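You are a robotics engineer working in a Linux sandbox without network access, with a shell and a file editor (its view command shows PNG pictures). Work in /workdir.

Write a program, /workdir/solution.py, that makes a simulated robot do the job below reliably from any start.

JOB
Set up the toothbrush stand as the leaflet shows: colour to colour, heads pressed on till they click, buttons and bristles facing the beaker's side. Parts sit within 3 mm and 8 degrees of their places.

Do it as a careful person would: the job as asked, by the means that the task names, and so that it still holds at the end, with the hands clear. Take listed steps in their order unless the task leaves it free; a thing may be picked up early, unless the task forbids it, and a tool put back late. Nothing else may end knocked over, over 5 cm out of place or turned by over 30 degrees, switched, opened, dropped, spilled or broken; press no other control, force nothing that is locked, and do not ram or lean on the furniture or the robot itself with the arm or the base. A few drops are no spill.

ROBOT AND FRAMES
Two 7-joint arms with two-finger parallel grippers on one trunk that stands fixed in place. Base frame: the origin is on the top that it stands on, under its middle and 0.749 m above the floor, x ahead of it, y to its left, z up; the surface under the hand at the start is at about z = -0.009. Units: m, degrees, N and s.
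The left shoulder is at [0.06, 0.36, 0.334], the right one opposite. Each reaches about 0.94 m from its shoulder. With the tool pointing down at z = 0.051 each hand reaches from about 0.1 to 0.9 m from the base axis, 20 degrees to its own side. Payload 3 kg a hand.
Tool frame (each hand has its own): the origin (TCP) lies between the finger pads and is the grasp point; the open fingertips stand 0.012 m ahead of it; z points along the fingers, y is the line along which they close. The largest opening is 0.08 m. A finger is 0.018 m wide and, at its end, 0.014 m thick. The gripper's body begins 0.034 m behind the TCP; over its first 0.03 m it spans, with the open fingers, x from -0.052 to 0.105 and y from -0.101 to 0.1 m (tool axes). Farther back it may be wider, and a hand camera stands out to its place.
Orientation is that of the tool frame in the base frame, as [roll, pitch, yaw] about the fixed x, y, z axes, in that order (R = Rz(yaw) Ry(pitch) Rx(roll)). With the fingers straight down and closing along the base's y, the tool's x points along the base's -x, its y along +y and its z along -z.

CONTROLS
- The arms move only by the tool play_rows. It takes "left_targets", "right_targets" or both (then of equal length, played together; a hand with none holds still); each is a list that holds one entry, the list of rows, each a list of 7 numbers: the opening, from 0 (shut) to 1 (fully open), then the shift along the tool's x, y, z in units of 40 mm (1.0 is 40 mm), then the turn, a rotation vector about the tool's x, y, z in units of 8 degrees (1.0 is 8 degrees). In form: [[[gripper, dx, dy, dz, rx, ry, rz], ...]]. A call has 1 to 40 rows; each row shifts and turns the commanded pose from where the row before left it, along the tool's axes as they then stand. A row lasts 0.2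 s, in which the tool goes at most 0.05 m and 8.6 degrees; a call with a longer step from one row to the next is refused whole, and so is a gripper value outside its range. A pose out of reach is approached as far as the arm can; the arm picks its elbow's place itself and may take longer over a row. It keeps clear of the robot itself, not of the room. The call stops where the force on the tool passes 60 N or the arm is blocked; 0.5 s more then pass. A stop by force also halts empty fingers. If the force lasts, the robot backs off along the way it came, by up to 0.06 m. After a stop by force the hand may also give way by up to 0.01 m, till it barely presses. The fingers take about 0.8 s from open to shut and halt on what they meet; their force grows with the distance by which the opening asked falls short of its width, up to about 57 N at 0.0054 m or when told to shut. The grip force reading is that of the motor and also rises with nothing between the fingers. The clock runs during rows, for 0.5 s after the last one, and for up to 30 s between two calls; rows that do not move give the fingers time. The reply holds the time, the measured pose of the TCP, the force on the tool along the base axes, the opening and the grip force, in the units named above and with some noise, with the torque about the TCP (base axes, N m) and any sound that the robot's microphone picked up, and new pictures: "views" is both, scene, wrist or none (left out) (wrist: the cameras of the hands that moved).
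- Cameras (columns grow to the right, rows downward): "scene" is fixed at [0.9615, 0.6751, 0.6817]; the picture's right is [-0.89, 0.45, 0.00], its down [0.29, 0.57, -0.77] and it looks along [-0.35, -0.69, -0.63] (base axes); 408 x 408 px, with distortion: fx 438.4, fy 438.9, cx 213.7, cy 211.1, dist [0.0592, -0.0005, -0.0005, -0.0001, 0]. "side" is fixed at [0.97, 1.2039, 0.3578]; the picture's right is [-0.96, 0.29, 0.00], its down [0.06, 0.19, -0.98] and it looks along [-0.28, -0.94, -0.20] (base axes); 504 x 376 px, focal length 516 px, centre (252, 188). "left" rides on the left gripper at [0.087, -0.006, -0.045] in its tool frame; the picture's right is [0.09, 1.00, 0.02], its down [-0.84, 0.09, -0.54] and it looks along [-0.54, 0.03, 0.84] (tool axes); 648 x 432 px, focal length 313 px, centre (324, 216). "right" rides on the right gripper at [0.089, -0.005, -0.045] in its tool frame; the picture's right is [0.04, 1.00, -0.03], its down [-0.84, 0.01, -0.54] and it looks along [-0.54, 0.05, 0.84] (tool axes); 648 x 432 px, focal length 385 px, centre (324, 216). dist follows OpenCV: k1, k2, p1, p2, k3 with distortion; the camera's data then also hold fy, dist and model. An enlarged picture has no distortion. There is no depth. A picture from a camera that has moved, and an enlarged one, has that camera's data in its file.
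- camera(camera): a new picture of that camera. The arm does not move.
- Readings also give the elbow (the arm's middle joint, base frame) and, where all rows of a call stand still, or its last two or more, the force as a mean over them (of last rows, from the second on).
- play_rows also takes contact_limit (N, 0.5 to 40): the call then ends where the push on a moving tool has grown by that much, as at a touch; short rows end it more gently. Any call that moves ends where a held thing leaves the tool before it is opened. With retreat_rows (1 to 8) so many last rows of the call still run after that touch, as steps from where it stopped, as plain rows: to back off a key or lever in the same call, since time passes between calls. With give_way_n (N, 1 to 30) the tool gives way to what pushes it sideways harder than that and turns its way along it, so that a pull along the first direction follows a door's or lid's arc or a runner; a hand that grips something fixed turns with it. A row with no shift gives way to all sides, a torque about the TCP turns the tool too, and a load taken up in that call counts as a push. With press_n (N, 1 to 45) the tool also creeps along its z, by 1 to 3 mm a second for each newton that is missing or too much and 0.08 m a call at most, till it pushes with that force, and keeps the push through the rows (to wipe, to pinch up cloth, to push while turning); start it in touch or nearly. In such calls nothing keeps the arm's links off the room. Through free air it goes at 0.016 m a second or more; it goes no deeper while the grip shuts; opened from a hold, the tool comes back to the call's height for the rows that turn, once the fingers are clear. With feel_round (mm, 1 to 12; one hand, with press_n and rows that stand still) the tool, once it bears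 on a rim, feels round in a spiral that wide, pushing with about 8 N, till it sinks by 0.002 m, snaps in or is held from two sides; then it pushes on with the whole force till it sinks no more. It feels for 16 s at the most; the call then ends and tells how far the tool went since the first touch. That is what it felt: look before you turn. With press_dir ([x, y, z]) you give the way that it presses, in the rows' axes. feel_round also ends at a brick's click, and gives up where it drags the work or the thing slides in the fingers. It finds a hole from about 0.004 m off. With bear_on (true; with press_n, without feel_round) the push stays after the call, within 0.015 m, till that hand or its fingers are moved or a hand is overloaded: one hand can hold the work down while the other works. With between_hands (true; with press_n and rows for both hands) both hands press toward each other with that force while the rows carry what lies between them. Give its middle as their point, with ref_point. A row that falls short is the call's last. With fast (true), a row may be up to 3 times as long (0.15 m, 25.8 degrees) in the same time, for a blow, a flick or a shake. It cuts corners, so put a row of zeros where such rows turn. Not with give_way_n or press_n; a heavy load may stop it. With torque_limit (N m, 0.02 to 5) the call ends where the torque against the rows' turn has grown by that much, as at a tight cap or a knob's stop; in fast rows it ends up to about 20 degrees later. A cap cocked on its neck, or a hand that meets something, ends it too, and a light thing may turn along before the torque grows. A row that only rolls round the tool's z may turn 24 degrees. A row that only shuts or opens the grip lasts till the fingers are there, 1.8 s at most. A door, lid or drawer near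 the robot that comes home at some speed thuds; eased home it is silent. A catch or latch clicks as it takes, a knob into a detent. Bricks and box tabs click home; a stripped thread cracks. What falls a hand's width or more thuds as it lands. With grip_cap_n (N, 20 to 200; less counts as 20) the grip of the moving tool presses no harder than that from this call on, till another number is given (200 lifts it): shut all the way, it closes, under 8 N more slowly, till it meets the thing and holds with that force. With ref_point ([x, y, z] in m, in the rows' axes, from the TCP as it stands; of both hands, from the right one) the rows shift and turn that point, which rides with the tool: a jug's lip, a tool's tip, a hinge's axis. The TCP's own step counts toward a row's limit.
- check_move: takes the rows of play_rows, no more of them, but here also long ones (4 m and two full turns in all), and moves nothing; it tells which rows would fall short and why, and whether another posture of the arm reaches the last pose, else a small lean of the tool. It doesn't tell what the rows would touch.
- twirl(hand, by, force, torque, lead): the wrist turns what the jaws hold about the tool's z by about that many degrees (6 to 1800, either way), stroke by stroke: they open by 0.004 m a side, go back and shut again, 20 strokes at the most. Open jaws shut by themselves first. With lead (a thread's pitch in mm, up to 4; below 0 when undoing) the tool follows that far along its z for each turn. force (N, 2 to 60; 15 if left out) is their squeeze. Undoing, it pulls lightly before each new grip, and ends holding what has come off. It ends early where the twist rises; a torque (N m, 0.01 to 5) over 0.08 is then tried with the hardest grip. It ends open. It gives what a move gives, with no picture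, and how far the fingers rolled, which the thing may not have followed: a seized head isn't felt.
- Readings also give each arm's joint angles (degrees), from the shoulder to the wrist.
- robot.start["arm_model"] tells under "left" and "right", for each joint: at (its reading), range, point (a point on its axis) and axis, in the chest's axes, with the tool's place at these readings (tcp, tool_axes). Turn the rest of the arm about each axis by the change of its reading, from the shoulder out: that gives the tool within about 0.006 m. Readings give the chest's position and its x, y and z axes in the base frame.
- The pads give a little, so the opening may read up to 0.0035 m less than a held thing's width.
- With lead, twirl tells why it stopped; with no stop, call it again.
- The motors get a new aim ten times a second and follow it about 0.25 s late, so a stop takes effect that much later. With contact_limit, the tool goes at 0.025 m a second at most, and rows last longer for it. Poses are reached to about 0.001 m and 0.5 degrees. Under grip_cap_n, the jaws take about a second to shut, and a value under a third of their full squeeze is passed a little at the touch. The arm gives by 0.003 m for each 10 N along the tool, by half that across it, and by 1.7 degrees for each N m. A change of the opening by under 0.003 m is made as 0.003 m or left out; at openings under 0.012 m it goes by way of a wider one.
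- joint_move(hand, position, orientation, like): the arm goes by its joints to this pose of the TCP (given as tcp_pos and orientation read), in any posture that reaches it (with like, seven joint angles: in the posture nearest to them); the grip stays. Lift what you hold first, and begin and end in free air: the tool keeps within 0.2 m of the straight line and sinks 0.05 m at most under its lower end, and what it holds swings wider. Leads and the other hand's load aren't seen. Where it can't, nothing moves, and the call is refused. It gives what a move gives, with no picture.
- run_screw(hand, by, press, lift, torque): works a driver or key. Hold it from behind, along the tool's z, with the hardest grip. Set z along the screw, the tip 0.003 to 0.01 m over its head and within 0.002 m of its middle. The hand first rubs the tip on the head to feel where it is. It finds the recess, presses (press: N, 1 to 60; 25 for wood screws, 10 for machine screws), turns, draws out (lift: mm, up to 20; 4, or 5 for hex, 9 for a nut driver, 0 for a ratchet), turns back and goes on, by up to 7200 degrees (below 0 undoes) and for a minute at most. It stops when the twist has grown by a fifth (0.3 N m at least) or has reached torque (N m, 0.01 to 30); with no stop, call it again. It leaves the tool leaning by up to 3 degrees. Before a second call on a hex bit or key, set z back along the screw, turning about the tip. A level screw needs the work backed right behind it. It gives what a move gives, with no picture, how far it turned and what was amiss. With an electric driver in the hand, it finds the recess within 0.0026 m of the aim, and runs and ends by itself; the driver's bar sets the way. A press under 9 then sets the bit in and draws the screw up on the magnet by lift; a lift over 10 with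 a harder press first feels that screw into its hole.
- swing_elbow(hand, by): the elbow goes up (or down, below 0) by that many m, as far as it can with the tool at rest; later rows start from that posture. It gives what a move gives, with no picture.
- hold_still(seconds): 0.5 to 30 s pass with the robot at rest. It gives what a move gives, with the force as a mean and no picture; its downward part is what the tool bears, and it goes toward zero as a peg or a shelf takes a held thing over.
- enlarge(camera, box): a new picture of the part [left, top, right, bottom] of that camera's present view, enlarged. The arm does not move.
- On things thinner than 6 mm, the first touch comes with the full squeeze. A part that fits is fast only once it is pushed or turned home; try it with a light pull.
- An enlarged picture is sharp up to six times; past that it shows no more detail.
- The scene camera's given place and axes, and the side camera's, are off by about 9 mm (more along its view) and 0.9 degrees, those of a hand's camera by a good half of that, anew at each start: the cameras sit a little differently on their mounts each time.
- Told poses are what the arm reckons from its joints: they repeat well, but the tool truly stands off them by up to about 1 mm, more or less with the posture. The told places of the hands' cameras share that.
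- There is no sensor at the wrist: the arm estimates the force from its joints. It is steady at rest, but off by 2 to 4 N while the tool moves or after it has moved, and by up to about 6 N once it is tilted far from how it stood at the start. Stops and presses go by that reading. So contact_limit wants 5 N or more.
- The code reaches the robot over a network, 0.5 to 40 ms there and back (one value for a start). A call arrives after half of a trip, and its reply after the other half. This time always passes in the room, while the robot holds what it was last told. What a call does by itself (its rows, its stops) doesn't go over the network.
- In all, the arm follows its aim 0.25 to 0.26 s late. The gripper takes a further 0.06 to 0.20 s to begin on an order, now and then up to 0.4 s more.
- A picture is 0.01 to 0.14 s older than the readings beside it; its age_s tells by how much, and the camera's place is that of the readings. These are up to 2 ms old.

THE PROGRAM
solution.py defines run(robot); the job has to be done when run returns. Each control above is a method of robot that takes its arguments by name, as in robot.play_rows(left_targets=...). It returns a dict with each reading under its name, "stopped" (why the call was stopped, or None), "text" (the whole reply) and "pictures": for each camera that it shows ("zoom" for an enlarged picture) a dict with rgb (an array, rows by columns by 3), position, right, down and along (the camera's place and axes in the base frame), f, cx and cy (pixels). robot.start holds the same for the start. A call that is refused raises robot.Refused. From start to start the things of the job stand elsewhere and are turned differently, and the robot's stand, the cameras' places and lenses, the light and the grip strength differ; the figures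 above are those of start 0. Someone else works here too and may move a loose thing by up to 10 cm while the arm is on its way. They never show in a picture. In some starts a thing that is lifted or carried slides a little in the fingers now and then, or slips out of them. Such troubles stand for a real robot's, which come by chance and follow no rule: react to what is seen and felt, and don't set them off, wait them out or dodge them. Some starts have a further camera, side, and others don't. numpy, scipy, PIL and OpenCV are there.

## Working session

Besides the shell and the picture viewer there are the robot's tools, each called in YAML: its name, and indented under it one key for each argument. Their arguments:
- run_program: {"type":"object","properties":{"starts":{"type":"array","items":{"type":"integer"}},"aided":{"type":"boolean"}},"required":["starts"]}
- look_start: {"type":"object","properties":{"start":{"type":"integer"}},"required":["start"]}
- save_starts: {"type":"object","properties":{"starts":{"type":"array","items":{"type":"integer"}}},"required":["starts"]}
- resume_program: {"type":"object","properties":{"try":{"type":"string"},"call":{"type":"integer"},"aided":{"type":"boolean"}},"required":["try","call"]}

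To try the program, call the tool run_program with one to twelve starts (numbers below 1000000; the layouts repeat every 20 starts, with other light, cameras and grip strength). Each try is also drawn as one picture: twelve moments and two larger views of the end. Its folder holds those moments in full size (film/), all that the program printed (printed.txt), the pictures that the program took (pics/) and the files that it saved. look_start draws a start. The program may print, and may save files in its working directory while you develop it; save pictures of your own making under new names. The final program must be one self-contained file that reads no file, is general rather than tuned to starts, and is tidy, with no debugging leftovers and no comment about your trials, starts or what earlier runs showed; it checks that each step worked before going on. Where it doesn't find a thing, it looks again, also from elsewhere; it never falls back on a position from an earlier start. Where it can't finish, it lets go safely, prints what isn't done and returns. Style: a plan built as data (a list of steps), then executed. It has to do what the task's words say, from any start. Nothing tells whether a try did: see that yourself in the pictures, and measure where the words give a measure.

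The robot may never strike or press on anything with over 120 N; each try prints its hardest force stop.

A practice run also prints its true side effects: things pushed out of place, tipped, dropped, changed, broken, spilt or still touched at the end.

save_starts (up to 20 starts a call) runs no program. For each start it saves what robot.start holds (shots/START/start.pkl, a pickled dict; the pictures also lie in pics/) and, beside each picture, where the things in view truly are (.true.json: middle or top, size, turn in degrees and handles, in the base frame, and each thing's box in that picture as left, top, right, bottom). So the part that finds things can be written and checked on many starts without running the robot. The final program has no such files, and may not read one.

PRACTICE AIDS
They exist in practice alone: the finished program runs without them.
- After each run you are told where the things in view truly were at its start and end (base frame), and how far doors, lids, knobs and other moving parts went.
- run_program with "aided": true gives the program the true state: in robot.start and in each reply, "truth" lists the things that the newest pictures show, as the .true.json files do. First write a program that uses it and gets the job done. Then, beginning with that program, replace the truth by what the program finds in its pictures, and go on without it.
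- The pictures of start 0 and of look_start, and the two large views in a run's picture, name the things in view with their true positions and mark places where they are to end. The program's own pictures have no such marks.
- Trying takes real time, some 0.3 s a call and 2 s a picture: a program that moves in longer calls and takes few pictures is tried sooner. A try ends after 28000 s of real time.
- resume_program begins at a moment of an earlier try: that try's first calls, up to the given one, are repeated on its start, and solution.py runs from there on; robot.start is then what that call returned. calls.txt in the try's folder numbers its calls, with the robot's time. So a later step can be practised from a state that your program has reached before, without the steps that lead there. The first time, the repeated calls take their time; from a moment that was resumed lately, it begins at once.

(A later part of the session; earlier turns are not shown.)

```bash
cd /workdir && sed -n 900,1330p solution.py
```

```text
            if weight.sum() > 3:
                body = np.percentile(strength[weight > 0], 85)
                white += (weight * (ramp(strength, 0.65 * body + 1e-3, 0.4 * body) - 0.4))[4:].mean(0)
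        matches = (np.abs(wrap(angles - angles[:, None])) < 35) @ white / 13
        return wrap(angles[np.argmax(matches)]), matches.max() - matches[0]

    def measure(self, part, pose, views, spread, reach, tries, pivot=None):
        """As fit, but a handle is also turned to where its panel is seen."""
        pose, share = self.fit(part, pose, views, spread, reach, tries, pivot)
        if part.kind == "handle":
            angle, gain = self.panel_turn(pose, views)
            if gain > (0.12 if len(views) == 1 else 0.04):
                return self.fit(part, pose @ turn(z=angle), views, [*spread[:5], 5], reach, tries, pivot)
        return pose, share

    def verify(self, part, views, spread, reach):
        """Measures a part where it is thought to be, though a head may have twisted; returns None if it is not there."""
        def merit(fit):
            return fit[1] + 0.15 * self.likeness(part, fit[0], views) - min(turns_between(fit[0], part.pose), 60) / 1500

        fits = [self.measure(part, part.pose, views, spread, reach, 8 // len(views))]
        if part.kind == "head":
            twists = (10, 25) if fits[0][1] > 0.8 else (10, 25, 45, 70, 100, 130, 165)
            fits += [self.fit(part, fits[0][0] @ turn(z=way * twist), views, [*spread[:5], 8], reach)
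                     for twist in twists for way in (-1, 1)]
            fits = [self.fit(part, max(fits, key=merit)[0], views, spread, reach / 3)]
        pose, share = fits[0]
        likeness = self.likeness(part, pose, views)
        return pose if share > 0.6 - 0.1 * len(views) and likeness > 0.1 else None

    def shown(self, part, pose, views, least=0.4):
        """Those of the views that show enough of a part, the sharpest first."""
        views = [view for view in views if view.sees(carry(inverse(view.pose), self.skin(part, pose))).mean() > least]
        return sorted(views, key=lambda view: distance(view.pose[:3, 3], pose[:3, 3]) / view.f)

    def examine(self, part, pose, views):
        """Refines a guess of a part's pose; returns how convincing it is, and the pose."""
        lean = 5 if pose[2, 2] < 0.998 or part.kind in ("ring", "beaker") else 1
        spread = [0.003, 0.003, 0.002, lean, lean, 12]
        guesses = [pose @ turn(z=angle) for angle in ((0, 60, 120) if part.kind == "tube" else (0,))]
        if part.kind == "beaker" and pose[2, 2] < 0.7:
            guesses.append(self.reversed(part, pose))
        fits = [self.measure(part, guess, views, spread, 0.003, 8 if len(views) == 1 else 2) for guess in guesses]
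        pose, share = max(fits, key=lambda fit: fit[1])
        return share * min(1.0, self.likeness(part, pose, views) / 0.45), pose

    def placings(self, part, lying):
        """The ways in which a part may rest on the table, a tray or the stand."""
        turns = {"head": range(0, 360, 30), "tube": range(0, 180, 15)}.get(part.kind, [0])
        level = self.table + TRAY_FLOOR * 0.7
        if not lying:
            return [shift(z=level) @ turn(z=a) for a in turns]
        levels, rolls = [level, self.stand[2, 3]], [180] if part.kind == "head" else turns[::3]
        side = [shift(z=z + LYING[part.kind] * self.scale) @ turn(z=a) @ turn(y=-90) @ turn(z=roll)
                for z in levels for a in range(0, 360, 10) for roll in rolls]
        return side + [shift(z=levels[1]) @ turn(z=a) for a in turns]

    def search(self, views, centre, closer, thorough):
        """Checks the loose parts round a place, then looks there for the missing ones; if thorough, also for fallen ones.

        closer(points, margin) gives an enlarged view of some points.
        """
        for part in self.known():
            self.cover(views, part)
            showing = self.shown(part, part.pose, views, 0.6)
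            if not part.seated and len(showing) > 1 and self.examine(part, part.pose, showing[:4])[0] < 0.4:
                part.lose()
        sought = [part for part in self.parts.values() if part.pose is None]
        bands = self.on_stand(np.concatenate([oval(x, y, 17, 19)[0] for x, y in SOCKETS]))
        for lying, kind in itertools.product((False, True)[:1 + thorough], ("handle", "tube", "beaker", "head", "ring")):
            missing = [part for part in sought if part.kind == kind and part.pose is None]
            if missing:
                for view in views:
                    view.hide(np.concatenate([self.things(), bands]), self.walls)
                chart = Chart(views, centre[:2] - 0.28, centre[:2] + 0.28, 0.002)
                refuted = []
                for part in missing:
                    self.find(part, chart, lying, closer, refuted if kind == "head" else [])
        for part in sought:
            if part.kind == "handle" and part.pose is not None:
                self.cover(views, part)
                angle, gain = self.panel_turn(part.pose, self.shown(part, part.pose, views, 0.2))
                part.pose = part.pose @ turn(z=angle * (gain > 0.1))
        for kind in ("handle", "ring"):
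            orange, yellow = self.parts[kind, "orange"], self.parts[kind, "yellow"]
            if orange.hue > yellow.hue and not (orange.seated or yellow.seated):
                orange.swap(yellow)

    def vacant(self, part, pose):
        """Whether a part could be there: over the table, not under the leaflet, and in no other thing."""
        middle, skin = self.middle(part, pose), cKDTree(self.skin(part, pose))
        if any(np.median(skin.query(self.skin(other))[0]) < 4 * MM for other in self.known() if other.kind == part.kind):
            return False
        if np.any((distance(self.leaflet[:, :2], middle[:2]) < 0.012) & (self.leaflet[:, 2] > middle[2] + 0.05)):
            return False
        return (cv2.pointPolygonTest(self.edge, middle[:2].tolist(), True) > -0.03
                and middle[2] > self.ground(middle) - 0.012 and np.all(distance(self.things(), middle) > 0.0035))

    def in_seat(self, part, views):
        """A guess (score, pose) that a part which was last seen near its seat is in it, if that looks likely."""
        if part.last is None or part.kind in STATIONS and not self.parts["handle", part.colour].seated:
            return []
        seat = self.seat(part) @ shift(z=14 * self.scale * (part.kind == "head"))
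        poses = [seat @ turn(z=a) for a in range(0, 360, 20)]
        score, pose = max(((self.likeness(part, pose, views), pose) for pose in poses), key=lambda guess: guess[0])
        return [(score, pose)] if score > 0.25 and distance(part.last, seat[:3, 3]) < 0.1 else []

    def find(self, part, chart, lying, closer, refuted):
        self.cover(chart.views)
        centred = shift(z=-part.shape.height * self.scale / 2)
        placings = [shift(*(p @ centred)[:2, 3]) @ p for p in self.placings(part, lying)]
        guesses = [(score, guess) for score, guess in chart.find(part.looks(lying), self.scale, placings, 9, 0.014)
                   if score > 0.25 and self.vacant(part, guess)]
        for score, guess in self.in_seat(part, chart.views) + guesses[:5]:
            views = self.shown(part, guess, chart.views)[:4]
            if len(views) < 2 or score in refuted:
                continue
            quality, pose = self.examine(part, guess, views)
            sure = quality > 0.7
            if quality > 0.35 and (quality < 0.75 or lying or part.kind in STATIONS):
                close = closer(self.skin(part, pose), 0.015)
                self.cover([close])
                if self.shown(part, pose, [close]):
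                    close_quality, close_pose = self.examine(part, pose, [close])
                    sure = quality + close_quality > 1.26
                    if close_quality > 0.6:
                        sure, pose, views = True, close_pose, [close]
            if sure and self.vacant(part, pose):
                part.pose = pose
                self.settle(part, views[0])
                part.hue = hue_at(chart.views, carry(pose @ sized(self.scale), part.looks()[0][2]))
                return
            refuted.append(score)


# ---------------------------------------------------------------- arms

TOOL_DOWN = frame(axes=np.diag([-1.0, 1.0, -1.0]))
FULL_OPENING, SHUT = 0.08, 0.004
FINGERTIP = 0.012


class Hand:
    """One arm with its gripper and camera."""

    def __init__(self, robot, name):
        self.robot, self.name = robot, name
        self.side = 1 if name == "left" else -1
        self.chest, self.model = shift(*robot.start["chest position"]), robot.start["arm_model"][name]
        self.shoulder = carry(self.chest, self.model["point"][0])
        self.clicked = False
        self.read(robot.start)
        self.aim, self.opening = self.pose, self.width
        picture = robot.start["pictures"].get(name) or robot.camera(camera=name)["pictures"][name]
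        first = View(picture)
        self.mount, self.f, self.size = inverse(self.pose) @ first.told, first.f, first.size
        self.correction, self.balance = np.eye(4), np.ones(3)
        self.load = self.held = self.release = None

    def read(self, reply):
        def own(key):
            return np.array(reply[f"{self.name}_{key}"])

        self.reply = reply
        self.pose = frame(own("tcp_pos"), Rotation.from_euler("xyz", own("orientation"), degrees=True).as_matrix())
        self.force, self.width, self.joints = own("force"), float(own("width")), own("joint angles")
        self.clicked |= any(sound in (reply.get("heard") or "") for sound in ("snap", "click"))

    def empty(self):
        return self.width < 2.5 * MM

    def posture(self, poses):
        """For tool poses, with the elbow up: the wrist's place, the forearm's direction, the wrist's bend and roll."""
        x, z, tip = (poses[..., :3, i] for i in (0, 2, 3))
        forearm = usual = unit((tip - self.shoulder) * (1, 1, 0)) - 0.3 * UP
        for _ in range(6):
            outward = unit(across(forearm, z) * np.sign(dot(across(forearm, z), usual)) + 0.05 * across(usual, z))
            wrist = tip - 0.207 * z - 0.088 * outward - self.shoulder
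            span = np.clip(np.linalg.norm(wrist, axis=-1, keepdims=True), 0.1, 0.719)
            at_wrist = np.arccos((span ** 2 + 0.3928 ** 2 - 0.3266 ** 2) / (2 * span * 0.3928))
            rise = np.arcsin(unit(wrist)[..., 2:]) - at_wrist - np.radians(12.1)
            forearm = unit(wrist * (1, 1, 0)) * np.cos(rise) + UP * np.sin(rise)
        bend = np.degrees(np.arctan2(dot(forearm, outward), dot(forearm, z)))[..., 0]
        roll = np.arctan2(dot(np.cross(outward, x), z), -dot(outward, x))[..., 0]
        return wrist + self.shoulder, forearm, bend, wrap(self.side * np.degrees(roll) + 45) - 45

    def strain(self, poses):
        """0 for easy poses, about 1 where the arm comes to the end of its reach or of a joint."""
        wrist, _, bend, roll = self.posture(poses)
        span = np.linalg.norm(wrist - self.shoulder, axis=-1)
        near = distance(poses[..., :2, 3] - 0.207 * poses[..., :2, 2], self.shoulder[:2])
        return np.max([0 * span, (span - 0.62) / 0.08, (0.3 - span) / 0.09, (20 - bend) / 45,
                       (np.abs(roll + 45) - 120) / 35, (0.35 - near) / 0.075], 0)

    def links(self, joints):
        """At some joint angles: a point on each joint's axis, the axes, and the tool's pose."""
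        pose, points, axes = self.chest, [], []
        for angle, at, point, axis in zip(joints, *(np.array(self.model[key]) for key in ("at", "point", "axis"))):
            points.append(carry(pose, point))
            axes.append(pose[:3, :3] @ axis)
            pose = pose @ shift(*point) @ turn(*axis * (angle - at)) @ shift(*-point)
        return np.array(points), np.array(axes), pose @ frame(self.model["tcp"], np.transpose(self.model["tool_axes"]))

    def toward(self, joints, pose, free=1):
        """The joint angles after a step toward a pose with the least motion of the free joints, as the arm itself makes it."""
        points, axes, tool = self.links(joints)
        jacobian = np.c_[np.cross(axes, tool[:3, 3] - points), axes].T * free
        change = np.linalg.pinv(jacobian) @ np.r_[np.degrees(pose - tool)[:3, 3], turn_of(pose @ inverse(tool))]
        return joints + change / max(np.abs(change).max() / 20, 1)

    def drift(self, joints):
        """0 with the elbow straight up, about 1 where it has swung aside by as much as the planner allows for."""
        shoulder, elbow, wrist = self.links(joints)[0][[0, 3, 4]]
        return max(abs((elbow - shoulder) @ unit(np.cross(UP, wrist - shoulder))) / 0.04, abs(joints[2]) / 50)

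    def path(self, targets, step=0.045, swing=8.0):
        """Poses in short steps along straight lines through the targets, rolling the way the wrist has room."""
        poses, roll = [self.aim], self.joints[6]
        for target in targets:
            start = poses[-1]
            change = inverse(start) @ target
            lean = unit(np.cross(UP, change[:3, 2])) * angle_between(UP, change[:3, 2])
            new_roll = self.posture(target)[3]
            expected = self.side * (roll - new_roll)
            twist = turn_of(turn(*-lean) @ change)[2]
            if abs(twist) > 10:
                twist = expected + wrap(twist - expected)
            count = int(max(np.linalg.norm(change[:3, 3]) / step, np.hypot(np.linalg.norm(lean), twist) / swing)) + 1
            poses += [start @ shift(*t * change[:3, 3]) @ turn(*t * lean) @ turn(z=t * twist)
                      for t in np.arange(1, count + 1) / count]
            roll = new_roll
        return poses

    def rows(self, poses):
        changes = [inverse(a) @ b for a, b in zip(poses, poses[1:])]
        grip = np.clip(self.opening / FULL_OPENING, 0, 1)
        rows = [np.r_[grip, c[:3, 3] / 0.04, turn_of(c) / 8].tolist() for c in changes]
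        return {f"{self.name}_targets": [rows]}

    def reaches(self, *targets):
        poses = self.path(targets, 0.1, 25)
        try:
            reply = self.robot.check_move(**self.rows(poses[:-1:len(poses) // 40 + 1] + poses[-1:]))
        except self.robot.Refused:
            return False
        return "fall short" not in reply["text"]

    def play(self, poses, **options):
        """Follows the poses; returns why the arm stopped early, if it did."""
        for first in range(0, len(poses) - 1, 40):
            batch = poses[first:first + 41]
            try:
                self.read(self.robot.play_rows(**self.rows(batch), **options))
            except self.robot.Refused as refusal:
                raise Setback(f"the {self.name} arm refused a move: {refusal}") from refusal
            self.aim = self.pose if self.reply["stopped"] else batch[-1]
            if self.reply["stopped"]:
                return self.reply["stopped"]
        return None

    def move(self, *targets, step=0.045):
        """Moves through free air and comes to rest."""
        for _ in range(3):
            poses = np.array(self.path(targets + targets[-1:] * 2, step))
            stopped = self.play(poses)
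            if stopped:
                if "blocked" in stopped:
                    reached = np.argmin(distance(poses[:, :3, 3], self.pose[:3, 3]) + turns_between(poses, self.pose) / 200)
                    self.play(self.path(poses[:reached][:-4:-1]))
                raise Setback(f"the {self.name} arm {stopped}")
            if self.load and self.empty():
                raise Setback(f"the {self.load} has slipped out")
            miss = inverse(self.aim) @ self.pose
            if np.linalg.norm(miss[:3, 3]) < 3 * MM and np.linalg.norm(turn_of(miss)) < 1.5:
                self.aim = self.aim @ nudge(0.3 * np.r_[miss[:3, 3], turn_of(miss)])
                return
            self.aim, targets = self.pose, targets[-1:]
            if np.linalg.norm(miss[:3, 3]) > 0.04:
                break
        raise Setback(f"the {self.name} arm fell short")

    def edge(self, *targets):
        """Moves slowly, for where the hand may be in touch with something."""
        self.play(self.path(targets, 0.002, 1.5))

    def unwind(self, target):
        """Goes to the target by the joints, in the posture with the elbow straight up."""
        joints = np.r_[-self.side * heading(target[:3, 3] - self.shoulder), 0, 0, 120, 0, 60, self.posture(target)[3]]
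        for _ in range(15):
            joints = self.toward(joints, target, np.arange(7) != 2)
        orientation = Rotation.from_matrix(target[:3, :3]).as_euler("xyz", degrees=True)
        self.read(self.robot.joint_move(hand=self.name, position=target[:3, 3].tolist(), orientation=orientation.tolist(),
                                        like=np.clip(joints, *np.transpose(self.model["range"])).tolist()))
        self.aim = self.pose

    def cruise(self, *route):
        """Follows a route; between its first and last leg, pauses to raise the elbow wherever that would drift aside."""
        poses = self.path(route)[1:]
        crossing = range(len(self.path(route[:1])) - 1, len(self.path(route[:-1])))
        joints, passed = self.joints, 0
        for index, pose in enumerate(poses):
            if index in crossing and self.drift(joints) > (0.3 if index == crossing[-1] and not self.load else 0.85):
                self.move(*poses[passed:index])
                with suppress(self.robot.Refused):
                    self.unwind(self.aim)
                joints, passed = self.joints, index
            joints = self.toward(joints, pose)
        self.move(*poses[passed:])

    def feel(self, target, step=0.003):
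        """Moves straight toward the target till something is met; returns how far short of it that was."""
        start = self.aim
        way = unit(target[:3, 3] - start[:3, 3])
        if not self.play(self.path([target], step), contact_limit=6.5):
            return 0.0
        short = (target[:3, 3] - self.pose[:3, 3]) @ way
        self.aim = shift(*-short * way) @ target
        return short

    def press(self, force, poses):
        """Pushes along the fingers with a force while following the poses."""
        self.play(poses, press_n=force)
        self.aim = self.aim @ shift(z=(inverse(self.aim) @ self.pose)[2, 3])

    def ease(self):
        self.press(2, [self.aim] * 9)

    def set_jaws(self, opening, **options):
        self.opening = opening
        return self.play([self.aim] * 3, **options)

    def tune(self, correction, views, white):
        """Adopts the camera's true mounting, and balances its colours on points of the stand that its views show."""
        for view in views:
            view.pose = view.told @ correction
        colour = colour_at(views, white) / STAND_TINT
        self.correction, self.balance = correction, self.balance * colour[1] / colour
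        for view in views:
            view.balance = self.balance

    def trim(self, aside):
        """Corrects the camera's place by how far aside it shows a thing that the fingers hold in their middle."""
        self.correction = inverse(self.mount) @ shift(y=-np.clip(0.4 * aside, -0.7 * MM, 0.7 * MM)) @ self.mount @ self.correction

    def camera_pose(self, pose=None):
        return (self.pose if pose is None else pose) @ self.mount @ self.correction

    def facing(self, target, distance, bearing, dip):
        """The tool pose from which the camera looks at the target along a bearing, dipping below the level."""
        eye = self.camera_pose(np.eye(4))
        pose = turn(z=bearing) @ turn(y=dip - 90 + angle_between(eye[:3, 2], UP)) @ TOOL_DOWN
        return shift(*target - carry(pose @ eye, (0, 0, distance))) @ pose

    def picture(self, points=None, margin=0.0):
        """A picture enlarged so that it just holds the points and a margin round them."""
        low, span = np.zeros(2), self.size
        if points is not None:
            seen = carry(inverse(self.camera_pose()), np.reshape(points, (-1, 3)))
            depth = np.maximum(seen[:, 2:], 0.02)
            pixels = self.size / 2 + self.f * seen[:, :2] / depth
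            first = np.clip((pixels - self.f * margin / depth).min(0), 0, self.size)
            last = np.clip((pixels + self.f * margin / depth).max(0), 0, self.size)
            span = np.ceil(self.size * max(1 / 6, *(last - first) / self.size))
            low = np.clip(np.round((first + last - span) / 2), 0, self.size - span)
        reply = self.robot.enlarge(camera=self.name, box=[int(v) for v in (*low, *low + span)])
        fingers = [carry(self.pose, corners_of(box + [[-MM], [MM]])) for box in hand_boxes(self.width)[:6]]
        return View(reply["pictures"]["zoom"], self.correction, fingers, self.balance)


# ---------------------------------------------------------------- grasps and routes

Grasp = namedtuple("Grasp", "cost hand part hold opening")

# The turns about its axis after which a part looks the same, and the force to hold it with.
SYMMETRY = {"handle": 360, "ring": 15, "head": 360, "beaker": 15, "tube": 180}
SQUEEZE = {"handle": 200, "ring": 200, "head": 200, "beaker": 22, "tube": 20}
HOVER, TRIAL_SHIFT, RAKE_DEPTH = 0.06, 0.014, 0.004
BARRED = 100


def gaps(poses, points, boxes):
    """For each tool pose, how far the nearest point stays from the boxes; below zero if it is inside."""
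    reach = np.abs(boxes).max() + 0.06
    points = points[np.all((points > poses[:, :3, 3].min(0) - reach) & (points < poses[:, :3, 3].max(0) + reach), 1)]
    middle, half = np.mean(boxes, 1)[..., None], np.diff(boxes, axis=1)[:, 0, :, None] / 2
    low, high = np.min(boxes, (0, 1)) - 0.04, np.max(boxes, (0, 1)) + 0.04
    found = []
    for pose in poses:
        local = (points - pose[:3, 3]) @ pose[:3, :3]
        local = local[np.all((local > low) & (local < high), 1)].T.copy()
        found.append((np.abs(local - middle) - half).max(1).min(initial=0.04))
    return np.array(found)


def crowding(gap, wanted, least):
    """The cost of a gap: nothing from the wanted width on, barred under the least."""
    return BARRED * (gap < least) + 4 * (np.maximum(wanted - gap, 0) / (wanted - least)) ** 2


def release(part, opening):
    """The opening at which a part is let go: for a head, so wide that its brush, however turned, cannot hang on a finger."""
    return max(opening, 0.035) if part.kind == "head" else opening


def finger_corners(opening):
    return np.concatenate([corners_of(box) for box in hand_boxes(opening)[[0, 3]]])


class Planner:
    """Chooses grasps, places, viewpoints and routes that keep the arms clear of the scene."""

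    def __init__(self, scene, hands, reaches):
        self.scene, self.hands, self.reaches = scene, hands, reaches
        self.failed = []

    def arm_gaps(self, hand, poses):
        """How far the wrist and forearm, which are wider than high, stay from the table and the things on it."""
        wrist, forearm = hand.posture(poses)[:2]
        aside = 0.06 * unit(np.cross(forearm, poses[:, :3, 2]))
        balls = np.array([wrist - back * forearm + side * aside for back in (0, 0.1, 0.2, 0.3) for side in (-1, 0, 1)])
        tree = cKDTree(np.r_[self.scene.things(hand.load), self.scene.ledges()][::3])
        return np.minimum(tree.query(balls)[0], balls[..., 2] - self.scene.table).min(0) - 0.07

    def arm_cost(self, hand, poses):
        strain = np.max([hand.strain(shift(z=z) @ poses) for z in (0, 0.08, 0.16)], 0)
        return BARRED * (strain > 1.1) + 1.5 * strain ** 2 + crowding(self.arm_gaps(hand, poses), 0.025, 0.0)

    def room_cost(self, poses, opening, things):
        """The cost of the hand's nearness to things, ledges and the ground."""
        boxes = hand_boxes(opening)
        corners = np.concatenate([corners_of(box) for box in boxes[6:]])
```

```bash
cd /workdir && sed -n 1330,1740p solution.py
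```

```text
        corners = np.concatenate([corners_of(box) for box in boxes[6:]])
        corners = np.array([carry(pose, corners) for pose in poses])
        return (crowding(gaps(poses, things, boxes), 8 * MM, 1.2 * MM)
                + crowding(gaps(poses, self.scene.ledges(), boxes), 4 * MM, 0.8 * MM)
                + crowding((corners[..., 2] - self.scene.ground(corners)).min(1), 9 * MM, 2 * MM))

    def sight_cost(self, hand, poses, points, things):
        """The cost of things that stand between the hand's camera and a point."""
        eyes = (poses @ hand.mount)[:, None, :3, 3]
        lines = eyes + np.linspace(0, 0.85, 30)[:, None] * (np.reshape(points, (-1, 1, 3)) - eyes)
        return 2 * ramp(cKDTree(things).query(lines, distance_upper_bound=0.02)[0].min(1), 0.016, 0.004)

    def approaches(self, part):
        """Ways to come at a part, each with its cost and the tool's pose in the part's frame."""
        def hold(height, spin, aside=0, lean=0):
            return shift(z=height) @ turn(z=spin) @ shift(aside) @ turn(y=lean) @ TOOL_DOWN

        scale, kind = self.scene.scale, part.kind
        if part.lying():
            top = heading(part.pose[2, :2])
            heights = {"handle": range(45, 110, 12), "ring": (4.5,), "head": (10, 17, 24, 44), "beaker": (35, 50, 62),
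                       "tube": range(35, 100, 12)}[kind]
            by_faces = [(4 + back / 8 + abs(x) / 4, hold(4.5 * scale, top, 0, 90) @ turn(z=roll) @ shift(x * MM, 0, -back * MM))
                        for roll in (-90, 90) for x in (0, -4, 4) for back in (6, 11, 15) if kind == "ring"]
            return by_faces + [(abs(lean - 62) / 25 + abs(z - np.median(heights)) / 30, hold(z * scale, top + flip, 0, lean * sign))
                               for z in heights for lean in (45, 55, 65, 75, 90, 115) for flip, sign in ((0, 1), (180, -1))]
        z = {"handle": SHAFT_TOP * scale - 29.5 * MM, "ring": 4.5 * scale, "head": NECK_TOP * scale - 7 * MM,
             "beaker": 60 * scale, "tube": 124 * scale - 20 * MM}[kind]
        if self.scene.caught(part):
            inward = heading(self.scene.inward(self.scene.middle(part)) @ part.pose[:3, :3])
            return [(abs(a) / 20, hold(z, inward + side + a)) for side in (-90, 90) for a in range(-24, 25, 6)]
        leans = {"ring": (0, -12, 12, -24, 24, -35, 35), "beaker": (0, -12, 12), "tube": (0, -15, 15)}.get(kind, (0,))
        shifts = {"ring": (-5.5, -3, 3, 5.5), "head": (-4, 4)}.get(kind, ())
        slants = [(0, lean) for lean in leans] + [(x * MM, 0) for x in shifts]
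        turns = np.arange(0.0, 360, 90 if kind == "tube" else 15)
        if SYMMETRY[kind] < 90 and self.scene.trays:
            turns += heading((inverse(part.pose) @ self.scene.nearest_tray(part))[:3, 0])
        # Fingers that meet an oval handle or the rim of a brush askew tend to twist it.
        askew = np.abs(np.sin(np.radians(2 * turns))) * (kind in ("handle", "head"))
        return [(abs(lean) / 20 + abs(x) * 150 + 1.6 * twist, hold(z, a, x, lean))
                for a, twist in zip(turns, askew) for x, lean in slants]

    def holds(self, part, without=()):
        """Ways to hold a part: their costs with the room that they need, the tool's poses in the part's frame, the openings."""
        skin, floor, found = part.shape.skin * self.scene.scale, self.scene.skin(part)[:, 2].min(), []
        for cost, hold in self.approaches(part):
            local = carry(inverse(hold), skin)
            width = 2 * np.abs(local[(np.abs(local[:, 0]) < 11 * MM) & (local[:, 2] < 13 * MM), 1]).max()
            tips = carry(part.pose @ hold, finger_corners(width + 7 * MM))
            hold = shift(*max(floor + 1.5 * MM - tips[:, 2].min(), 0) * part.pose[2, :3]) @ hold
            held = self.thickness(part, inverse(hold)) > (0.75 * width if part.lying() else 0)
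            cost += BARRED * (not held or gaps(hold[None], skin, hand_boxes(width)[6:])[0] < 2 * MM)
            found += [(cost, hold, width + 7 * MM), (cost + 1.5, hold, width + 3.5 * MM)]
        costs, holds, openings = (np.array(v) for v in zip(*found))
        things = self.scene.things(part, *without)
        pinched = things if self.scene.caught(part) else np.r_[things, self.scene.ledges()]
        for opening in np.unique(openings.round(4)):
            alike = openings.round(4) == opening
            costs[alike] += self.room_cost(part.pose @ holds[alike], opening, things)
            between = np.array([[(-9 * MM, -opening / 2, 0), (9 * MM, opening / 2, FINGERTIP)]])
            costs[alike] += BARRED * (gaps(part.pose @ holds[alike], pinched, between) < 0)
        if self.scene.caught(part):
            levered = np.array([self.levering(part, pose)[-1] for pose in part.pose @ holds])
            for aside in (0 * UP, -TRIAL_SHIFT * self.scene.inward(self.scene.middle(part))):
                costs += crowding(gaps(shift(*aside) @ levered, things, hand_boxes(openings[0])), 10 * MM, 4 * MM)
        return costs, holds, openings

    def levering(self, ring, pose):
        """Tool poses that tilt slowly over the fingertip that is in the tray."""
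        side = np.sign(self.scene.inward(self.scene.middle(ring)) @ pose[:3, 1])
        pivot = shift(0, 0.0145 * side, FINGERTIP)
        return [pose @ pivot @ turn(x=angle * side) @ inverse(pivot) for angle in np.r_[0:3:0.5, 3:15:0.08]]

    def cornered(self, part):
        """Whether a part is a ring beside which a tray's rims leave no room for the fingers."""
        return part.kind == "ring" and part.tilt() < 10 and self.holds(part, self.scene.known())[0].min() >= BARRED

    def rakes(self, ring, without=()):
        """As holds, for ways to set a corner of a fingertip in a ring's hole."""
        hole = shift(z=ring.shape.height * self.scene.scale - RAKE_DEPTH)
        holds = np.array([hole @ turn(z=a) @ TOOL_DOWN @ turn(24 * side, 35) @ shift(9 * MM, -54 * MM * side, -FINGERTIP)
                          for a in range(0, 360, 15) for side in (-1, 1)])
        costs = self.room_cost(ring.pose @ holds, FULL_OPENING, self.scene.things(ring, *without))
        return costs, holds, np.full(len(holds), FULL_OPENING)

    def open_ground(self, ring):
        """The pose near a ring in which it has most room, as a list of one."""
        tree = cKDTree(np.r_[self.scene.things(ring), self.scene.ledges()][:, :2])
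        way = max(circle(0.025, 0, 24), key=lambda way: tree.query(ring.pose[:2, 3] + np.outer((0.3, 0.6, 1), way[:2]))[0].sum())
        return (shift(*way) @ ring.pose)[None]

    def thickness(self, part, held):
        """How thick a part is between the pads."""
        local = carry(held, part.shape.skin * self.scene.scale)
        between = local[(np.abs(local[:, 0]) < 8 * MM) & (np.abs(local[:, 2] - 3 * MM) < 7.5 * MM), 1]
        return np.ptp(between) if len(between) else 0.0

    def seats(self, part):
        return np.array([self.scene.seat(part) @ turn(z=a) for a in range(0, 360, SYMMETRY[part.kind])])

    def spots(self, part, tilt):
        """Poses in which a part could be left on the bare table: upright, or tilted so that an arm can then stand it up."""
        spots, things = self.scene.spots, self.scene.things(part)
        half = max(0.03, bool(tilt) * part.shape.height * self.scene.scale / 2)
        for points, room in ((things, half + 0.03), (self.scene.ledges(), half + 0.01)):
            spots = spots[cKDTree(points[:, :2]).query(spots[:, :2])[0] > room]
        spots = spots[self.scene.ground(spots) == self.scene.table]
        if not tilt or not len(spots):
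            return np.reshape([shift(*spot) @ turn(z=a) for spot in spots for a in range(0, 360, 30)], (-1, 4, 4))
        rest = turn(y=tilt - part.tilt()) @ turn(z=-heading(part.pose[:3, 2])) @ part.pose
        rest = shift(*-self.scene.middle(part, rest)[:2], -self.scene.skin(part, rest)[:, 2].min()) @ rest
        places, costs = [], []
        for hand in self.hands:
            facing = np.array([shift(*spot) @ turn(z=heading(hand.shoulder - spot)) for spot in spots])
            poses = facing @ shift(z=0.02) @ turn(y=18) @ turn(z=180) @ TOOL_DOWN
            places += list(facing @ rest)
            costs += list(self.arm_cost(hand, poses) + self.room_cost(poses, 0.05, things))
        return np.array(places)[np.array(costs) < min(costs) + 1]

    def goal(self, hand, part, hold, opening, goals):
        """The easiest of the goals for a part held in that way, with its cost."""
        if not len(goals):
            return np.inf, None
        poses, opening = goals @ hold, release(part, opening)
        cramped = ramp(cKDTree(self.scene.things(part)[:, :2]).query(goals[:, :2, 3])[0], 0.11, 0.06)
        way = 2 * distance(goals[:, :3, 3], part.pose[:3, 3]) + 2 * (cramped - cramped.min())
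        way += np.abs(hand.posture(poses)[3] - hand.posture(part.pose @ hold)[3]) / 400
        best = np.argsort(way + 1.5 * hand.strain(poses) ** 2)[:40]
        carrier = self.scene.parts.get(("handle", part.colour)), self.scene.parts.get(("ring", part.colour))
        things = self.scene.things(part, *[other for other in carrier if other and other.seated])
        cost = (way[best] + self.arm_cost(hand, poses[best]) + self.room_cost(poses[best], opening, things)
                + self.sight_cost(hand, shift(z=0.04) @ poses[best], goals[best, :3, 3] + 0.03 * UP, things))
        cost += BARRED * (carry(poses[0], finger_corners(opening))[:, 2].min() < self.scene.table - 0.5 * MM)
        return cost.min(), goals[best[np.argmin(cost)]]

    def grasp(self, part, goals, hands=None, without=(), raking=False):
        """The best way to take a part to one of the goals, or None."""
        def route(hold, goal):
            return [shift(z=z) @ pose @ hold for pose in (part.pose, goal) for z in (0.15, 0, 0.15)]

        costs, holds, openings = (self.rakes if raking else self.holds)(part, without)
        things, poses = self.scene.things(part, *without), part.pose @ holds
        for failed in self.failed:
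            costs += 1.5 * (turns_between(poses, failed) < 10) * (distance(poses[:, :3, 3], failed[:3, 3]) < 0.01)
        options = []
        for hand in hands or self.hands:
            own = (costs + self.arm_cost(hand, poses) + max(0.0, -3 * hand.side * part.pose[1, 3])
                   + self.sight_cost(hand, poses @ shift(z=-HOVER), self.scene.middle(part), things))
            if hands:
                own += turns_between(poses, hand.aim) > 10
            options += [Grasp(cost, hand, part, hold, opening) for cost, hold, opening in zip(own, holds, openings)]
        best = None
        for option in sorted(options, key=lambda option: option.cost):
            if option.cost >= (best.cost - 0.6 if best else BARRED):
                break
            cost, goal = self.goal(option.hand, part, option.hold, option.opening, goals)
            if option.cost + cost < (best.cost if best else BARRED) and self.reaches(option.hand, route(option.hold, goal)):
                best = option._replace(cost=option.cost + cost)
        return best

    def blockers(self, part, goals):
        """The fewest loose parts that have to go before a part can be taken."""
        blockers = [other for other in self.scene.known(part) if not other.seated]
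        blockers.sort(key=lambda other: distance(self.scene.skin(other)[:, :2], self.scene.middle(part)[:2]).min())
        del blockers[6:]
        if not self.grasp(part, goals, without=blockers):
            return []
        for other in blockers[::-1]:
            if self.grasp(part, goals, without=[one for one in blockers if one is not other]):
                blockers.remove(other)
        return blockers

    def boxes(self, hand):
        """Boxes round a hand and what it holds."""
        boxes = hand_boxes(max(hand.width, hand.opening))
        if not hand.load:
            return boxes
        skin = self.scene.skin(hand.load, hand.held)
        return np.r_[boxes, [[skin.min(0), skin.max(0)]]]

    def route(self, hand, target):
        """A way to the target that bends round the shoulder and rises just high enough to clear everything."""
        boxes = self.boxes(hand)
        corners = np.concatenate([corners_of(box) for box in boxes])
        points = np.r_[self.scene.things(hand.load), self.scene.ledges()]
        radius = min(0.45, *[distance(pose[:2, 3], hand.shoulder[:2]) for pose in (hand.aim, target)])
        for level in min(hand.aim[2, 3], target[2, 3]) + np.arange(0, 0.4, 0.02):
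            ends = [shift(z=max(level - pose[2, 3], 0)) @ pose for pose in (hand.aim, target)]
            crossing = np.array(hand.path(ends, 0.035)[len(hand.path(ends[:1], 0.035)) - 1:])
            outward = crossing[:, :2, 3] - hand.shoulder[:2]
            crossing[:, :2, 3] += unit(outward) * np.maximum(radius - distance(outward, 0), 0)[:, None]
            lowest = min(carry(pose, corners)[:, 2].min() for pose in crossing)
            if min(gaps(crossing, points, boxes).min(), lowest - self.scene.table) > 0.025 and self.arm_gaps(hand, crossing).min() > 0:
                break
        return [ends[0], *crossing, ends[1], target]


# ---------------------------------------------------------------- the job

Step = namedtuple("Step", "action kind colour", defaults=(None, None))

PLAN = ([Step("measure_stand"), Step("survey")]
        + [Step("fit", "handle", colour) for colour in COLOURS] + [Step("inspect", "handle")]
        + [Step("fit", "ring", colour) for colour in COLOURS]
        + [Step("fit", "head", colour) for colour in COLOURS] + [Step("inspect", "head")]
        + [Step("fit", "beaker"), Step("fit", "tube"), Step("inspect")])
ATTEMPTS = 12

# Viewpoints: the bearing from the arm's own direction, the dip below the level and the distance.
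STAND_VIEWS = ((80, 55, 0.34), (20, 85, 0.5), (-50, 50, 0.42), (-110, 55, 0.34), (0, 62, 0.28))
SEARCH_VIEWS = ((-165, 58, 0.42), (-80, 58, 0.42), (70, 58, 0.42), (-5, 70, 0.42))


class Job:
    """Carries out the plan's steps."""

    def __init__(self, robot):
        self.hands = [Hand(robot, "left"), Hand(robot, "right")]
        self.parts = {(step.kind, step.colour): Part(step.kind, step.colour) for step in PLAN if step.action == "fit"}
        self.scene = self.planner = self.attempted = None
        self.troubles = Setback, robot.Refused, ValueError, IndexError
        self.finished, self.clicked, self.attempts, self.setbacks = set(), set(), Counter(), Counter()
        self.overviews, self.searches = [], 0

    # Moving about

    def route(self, hand, target):
        if self.planner:
            return self.planner.route(hand, target)
        level = max(hand.aim[2, 3], target[2, 3], 0.3)
        return [shift(z=level - pose[2, 3]) @ pose for pose in (hand.aim, target)] + [target]

    def travel(self, hand, target):
        if not hand.reaches(*self.route(hand, target)):
            self.park(hand)
            if not hand.reaches(*self.route(hand, target)):
                raise Setback(f"the {hand.name} arm does not reach")
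        hand.cruise(*self.route(hand, target))

    def park(self, hand):
        """Takes the hand up and to its side."""
        place = shift(0.5, 0.42 * hand.side, 0.55) @ TOOL_DOWN
        if distance(hand.aim[:3, 3], place[:3, 3]) < 0.01:
            return
        route = self.route(hand, place)
        if hand.reaches(*route):
            hand.cruise(*route)
        else:
            with suppress(Setback):
                hand.move(shift(z=max(0.3 - hand.aim[2, 3], 0)) @ hand.aim)
            hand.unwind(place)

    def use(self, hand):
        """Makes room for one hand to work."""
        for other in self.hands:
            if other is not hand:
                self.park(other)

    def reaches(self, hand, route):
        self.use(hand)
        return hand.reaches(*route)

    def nearest_hand(self, place):
        return min(self.hands, key=lambda hand: abs(distance(hand.shoulder[:2], place[:2]) - 0.45))

    def face(self, hand, target, bearing, dip, reach):
        """Points the camera at a target from about that side, as far as the arm finds it easy."""
        changes = grid(range(-180, 180, 15), (-15, -8, 0, 8, 15), (0, 0.06, 0.12))
        poses = np.array([hand.facing(target, reach + r, bearing + b, dip + d) for b, d, r in changes])
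        strain = hand.strain(poses)
        cost = np.abs(changes) @ (1 / 40, 1 / 15, 10) + 3 * strain ** 2 + 50 * ((strain > 1.05) | (poses[:, 2, 3] < 0.2))
        if self.planner:
            cost += 50 * (self.planner.arm_gaps(hand, poses) < 0.02)
        if not hand.load:
            hand.opening = FULL_OPENING
        for pose in poses[np.argsort(cost)[:40]]:
            clear = not self.scene or gaps(pose[None], self.scene.things(hand.load), self.planner.boxes(hand))[0] > 0.03
            route = clear and self.route(hand, pose)
            if route and hand.reaches(*route):
                return hand.cruise(*route)
        raise Setback(f"the {hand.name} arm finds no viewpoint")

    def look_round(self, hand, target, viewpoints, *framing):
        self.use(hand)
        views = []
        for bearing, dip, reach in viewpoints:
            self.face(hand, target, heading(target - hand.shoulder) + bearing * hand.side, dip, reach)
            views.append(hand.picture(*framing))
        return views

    # Finding things

    def measure_stand(self, step, attempt):
        """Finds the stand, and uses it to learn the parts' size and how the cameras sit."""
        self.overviews = []
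        for hand in self.hands:
            place = np.array([0.46 + 0.05 * (attempt % 3 - (attempt > 0)), 0.24 * hand.side, 0])
            self.travel(hand, hand.facing(place, 0.56, -12 * attempt * hand.side, 82))
            self.overviews.append(hand.picture())
        found = find_stand(self.overviews, 0.022)
        if not found:
            raise Setback("the stand is not in sight")
        (stand, scale), sightings, touches = found, [], []
        for hand in self.hands:
            viewpoints = [(bearing + 7 * attempt, dip, reach) for bearing, dip, reach in STAND_VIEWS]
            views = self.look_round(hand, stand[:3, 3], viewpoints, carry(stand, border(*STAND_HALF) * scale), 0.02)
            sightings.append(sight_stand(views, stand, scale))
            if len(sightings[-1]) < 4:
                raise Setback("the stand is not seen clearly")
            stand, scale, _ = calibrate(sightings, touches, stand, scale)
            spot = shift(*carry(stand, np.array([25, 5, 0]) * scale) + FINGERTIP * UP) @ TOOL_DOWN
            touches.append(self.touch(hand, spot))
            hand.opening = FULL_OPENING
            hand.move(shift(z=0.05) @ spot)
            sightings[-1] += sight_stand([hand.picture()], stand, scale)
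            hand.move(shift(z=0.2) @ spot)
        stand, scale, corrections = calibrate(sightings, touches, stand, scale)
        well = carry(stand, (circle(10, -8) + (*WELLS["beaker"][:2], 0)) * scale)
        for hand, correction, triples, overview in zip(self.hands, corrections, sightings, self.overviews):
            hand.tune(correction, [overview] + [triple[0] for triple in triples], well)
        self.scene = Scene(self.parts, stand, scale, [triple[0] for triple in sum(sightings, [])] + self.overviews)
        self.scene.find_leaflet(self.overviews)
        self.scene.find_trays(self.overviews)
        self.scene.find_table(self.overviews)
        self.planner = Planner(self.scene, self.hands, self.reaches)

    def touch(self, hand, pose):
        """The height at which the fingertips meet a surface, which is expected at that pose."""
        hand.opening = SHUT
        hand.move(shift(z=0.2) @ pose, shift(z=0.01) @ pose)
        for _ in range(3):
            if 0 < hand.feel(shift(z=-0.012) @ pose, 0.0012) < 0.016:
                height = hand.pose[2, 3] - FINGERTIP
                hand.move(shift(z=0.01) @ pose)
                return height
        raise Setback("the stand's top is not felt where it was seen")

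    def search(self, place, thorough):
        """Looks at a place from four sides, a little differently each time."""
        hand = self.nearest_hand(place)
        target = np.r_[place[:2], self.scene.table + 0.03]
        self.searches += thorough
        viewpoints = [(bearing + wrap(35 * self.searches, 90), dip, reach) for bearing, dip, reach in SEARCH_VIEWS]
        views = self.look_round(hand, target, viewpoints)
        if not thorough:
            self.overviews += views
            self.scene.find_leaflet(self.overviews)
            self.scene.find_table(self.overviews)
        self.scene.find_trays(views)
        showing = [view for view in views if view.shows(view.project(carry(self.scene.stand, self.scene.top))).mean() > 0.7]
        if len(showing) > 1:
            self.scene.follow_stand(showing)
        self.scene.search(views, target, hand.picture, thorough)

    def look_for_stand(self, hand):
        if not self.scene.follow_stand(self.look_round(hand, self.scene.stand[:3, 3], SEARCH_VIEWS)):
            raise Setback("the stand is not in sight")

    def survey(self, step, attempt):
        """Looks over both sides of the stand, and then for whatever is still missing."""
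        for side in (-1, 1):
            beside = carry(self.scene.stand, (0, 0.28 * side, 0))
            trays = [tray[:3, 3] for tray in self.scene.trays if distance(tray[:3, 3], beside) < 0.22]
            self.search((trays + [beside])[0], attempt > 0)
        self.overviews = []
        self.look_for(*self.parts.values())

    def look_for(self, *parts):
        """Searches for missing parts where they were last seen, then all over the table; returns whether all are found."""
        parts = [part for part in parts if part.pose is None]
        if not parts:
            return True
        places = [carry(self.scene.stand, (0, y, 0)) for y in (0.3, -0.3, 0)]
        last = parts[0].last
        for place in places if last is None else [last] + sorted(places, key=lambda place: distance(place, last)):
            self.search(place, True)
            if all(part.pose is not None for part in parts):
                return True
        for (kind, colour), part in self.parts.items():
            self.attempts[Step("fit", kind, colour)] += ATTEMPTS // 3 * (part.pose is None)
        return False

    def look_at(self, hand, part, spread):
        """Measures a part from where the hand is; returns the view."""
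        view = hand.picture(self.scene.skin(part), 0.012)
        self.scene.cover([view], part)
        pose = self.scene.verify(part, [view], spread, 0.002)
        if pose is None:
            part.lose()
            raise Setback(f"the {part} is not where it was")
        part.pose = pose
        return view

    # Handling

    def approach(self, grasp, goals, raking=False):
        """Brings the hand close to a part after a last look at it; returns the grasp that then seems best."""
        hand, part = grasp.hand, grasp.part
        self.use(hand)
        lean = 4 if part.tilt() > 3 or part.kind == "ring" else 0.5
        for _ in range(3):
            hand.opening, self.attempted = grasp.opening, part.pose @ grasp.hold
            self.travel(hand, self.attempted @ shift(z=-HOVER))
            view = self.look_at(hand, part, [0.002, 0.002, 0.001, lean, lean, 6 if SYMMETRY[part.kind] > 90 else 0.01])
            self.scene.settle(part, view)
            grasp = self.planner.grasp(part, goals, [hand], raking=raking)
            if not grasp:
                raise Setback(f"there is no room to take the {part}")
            hand.opening, pose = grasp.opening, part.pose @ grasp.hold
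            if turns_between(pose, hand.aim) < 10:
                break
```

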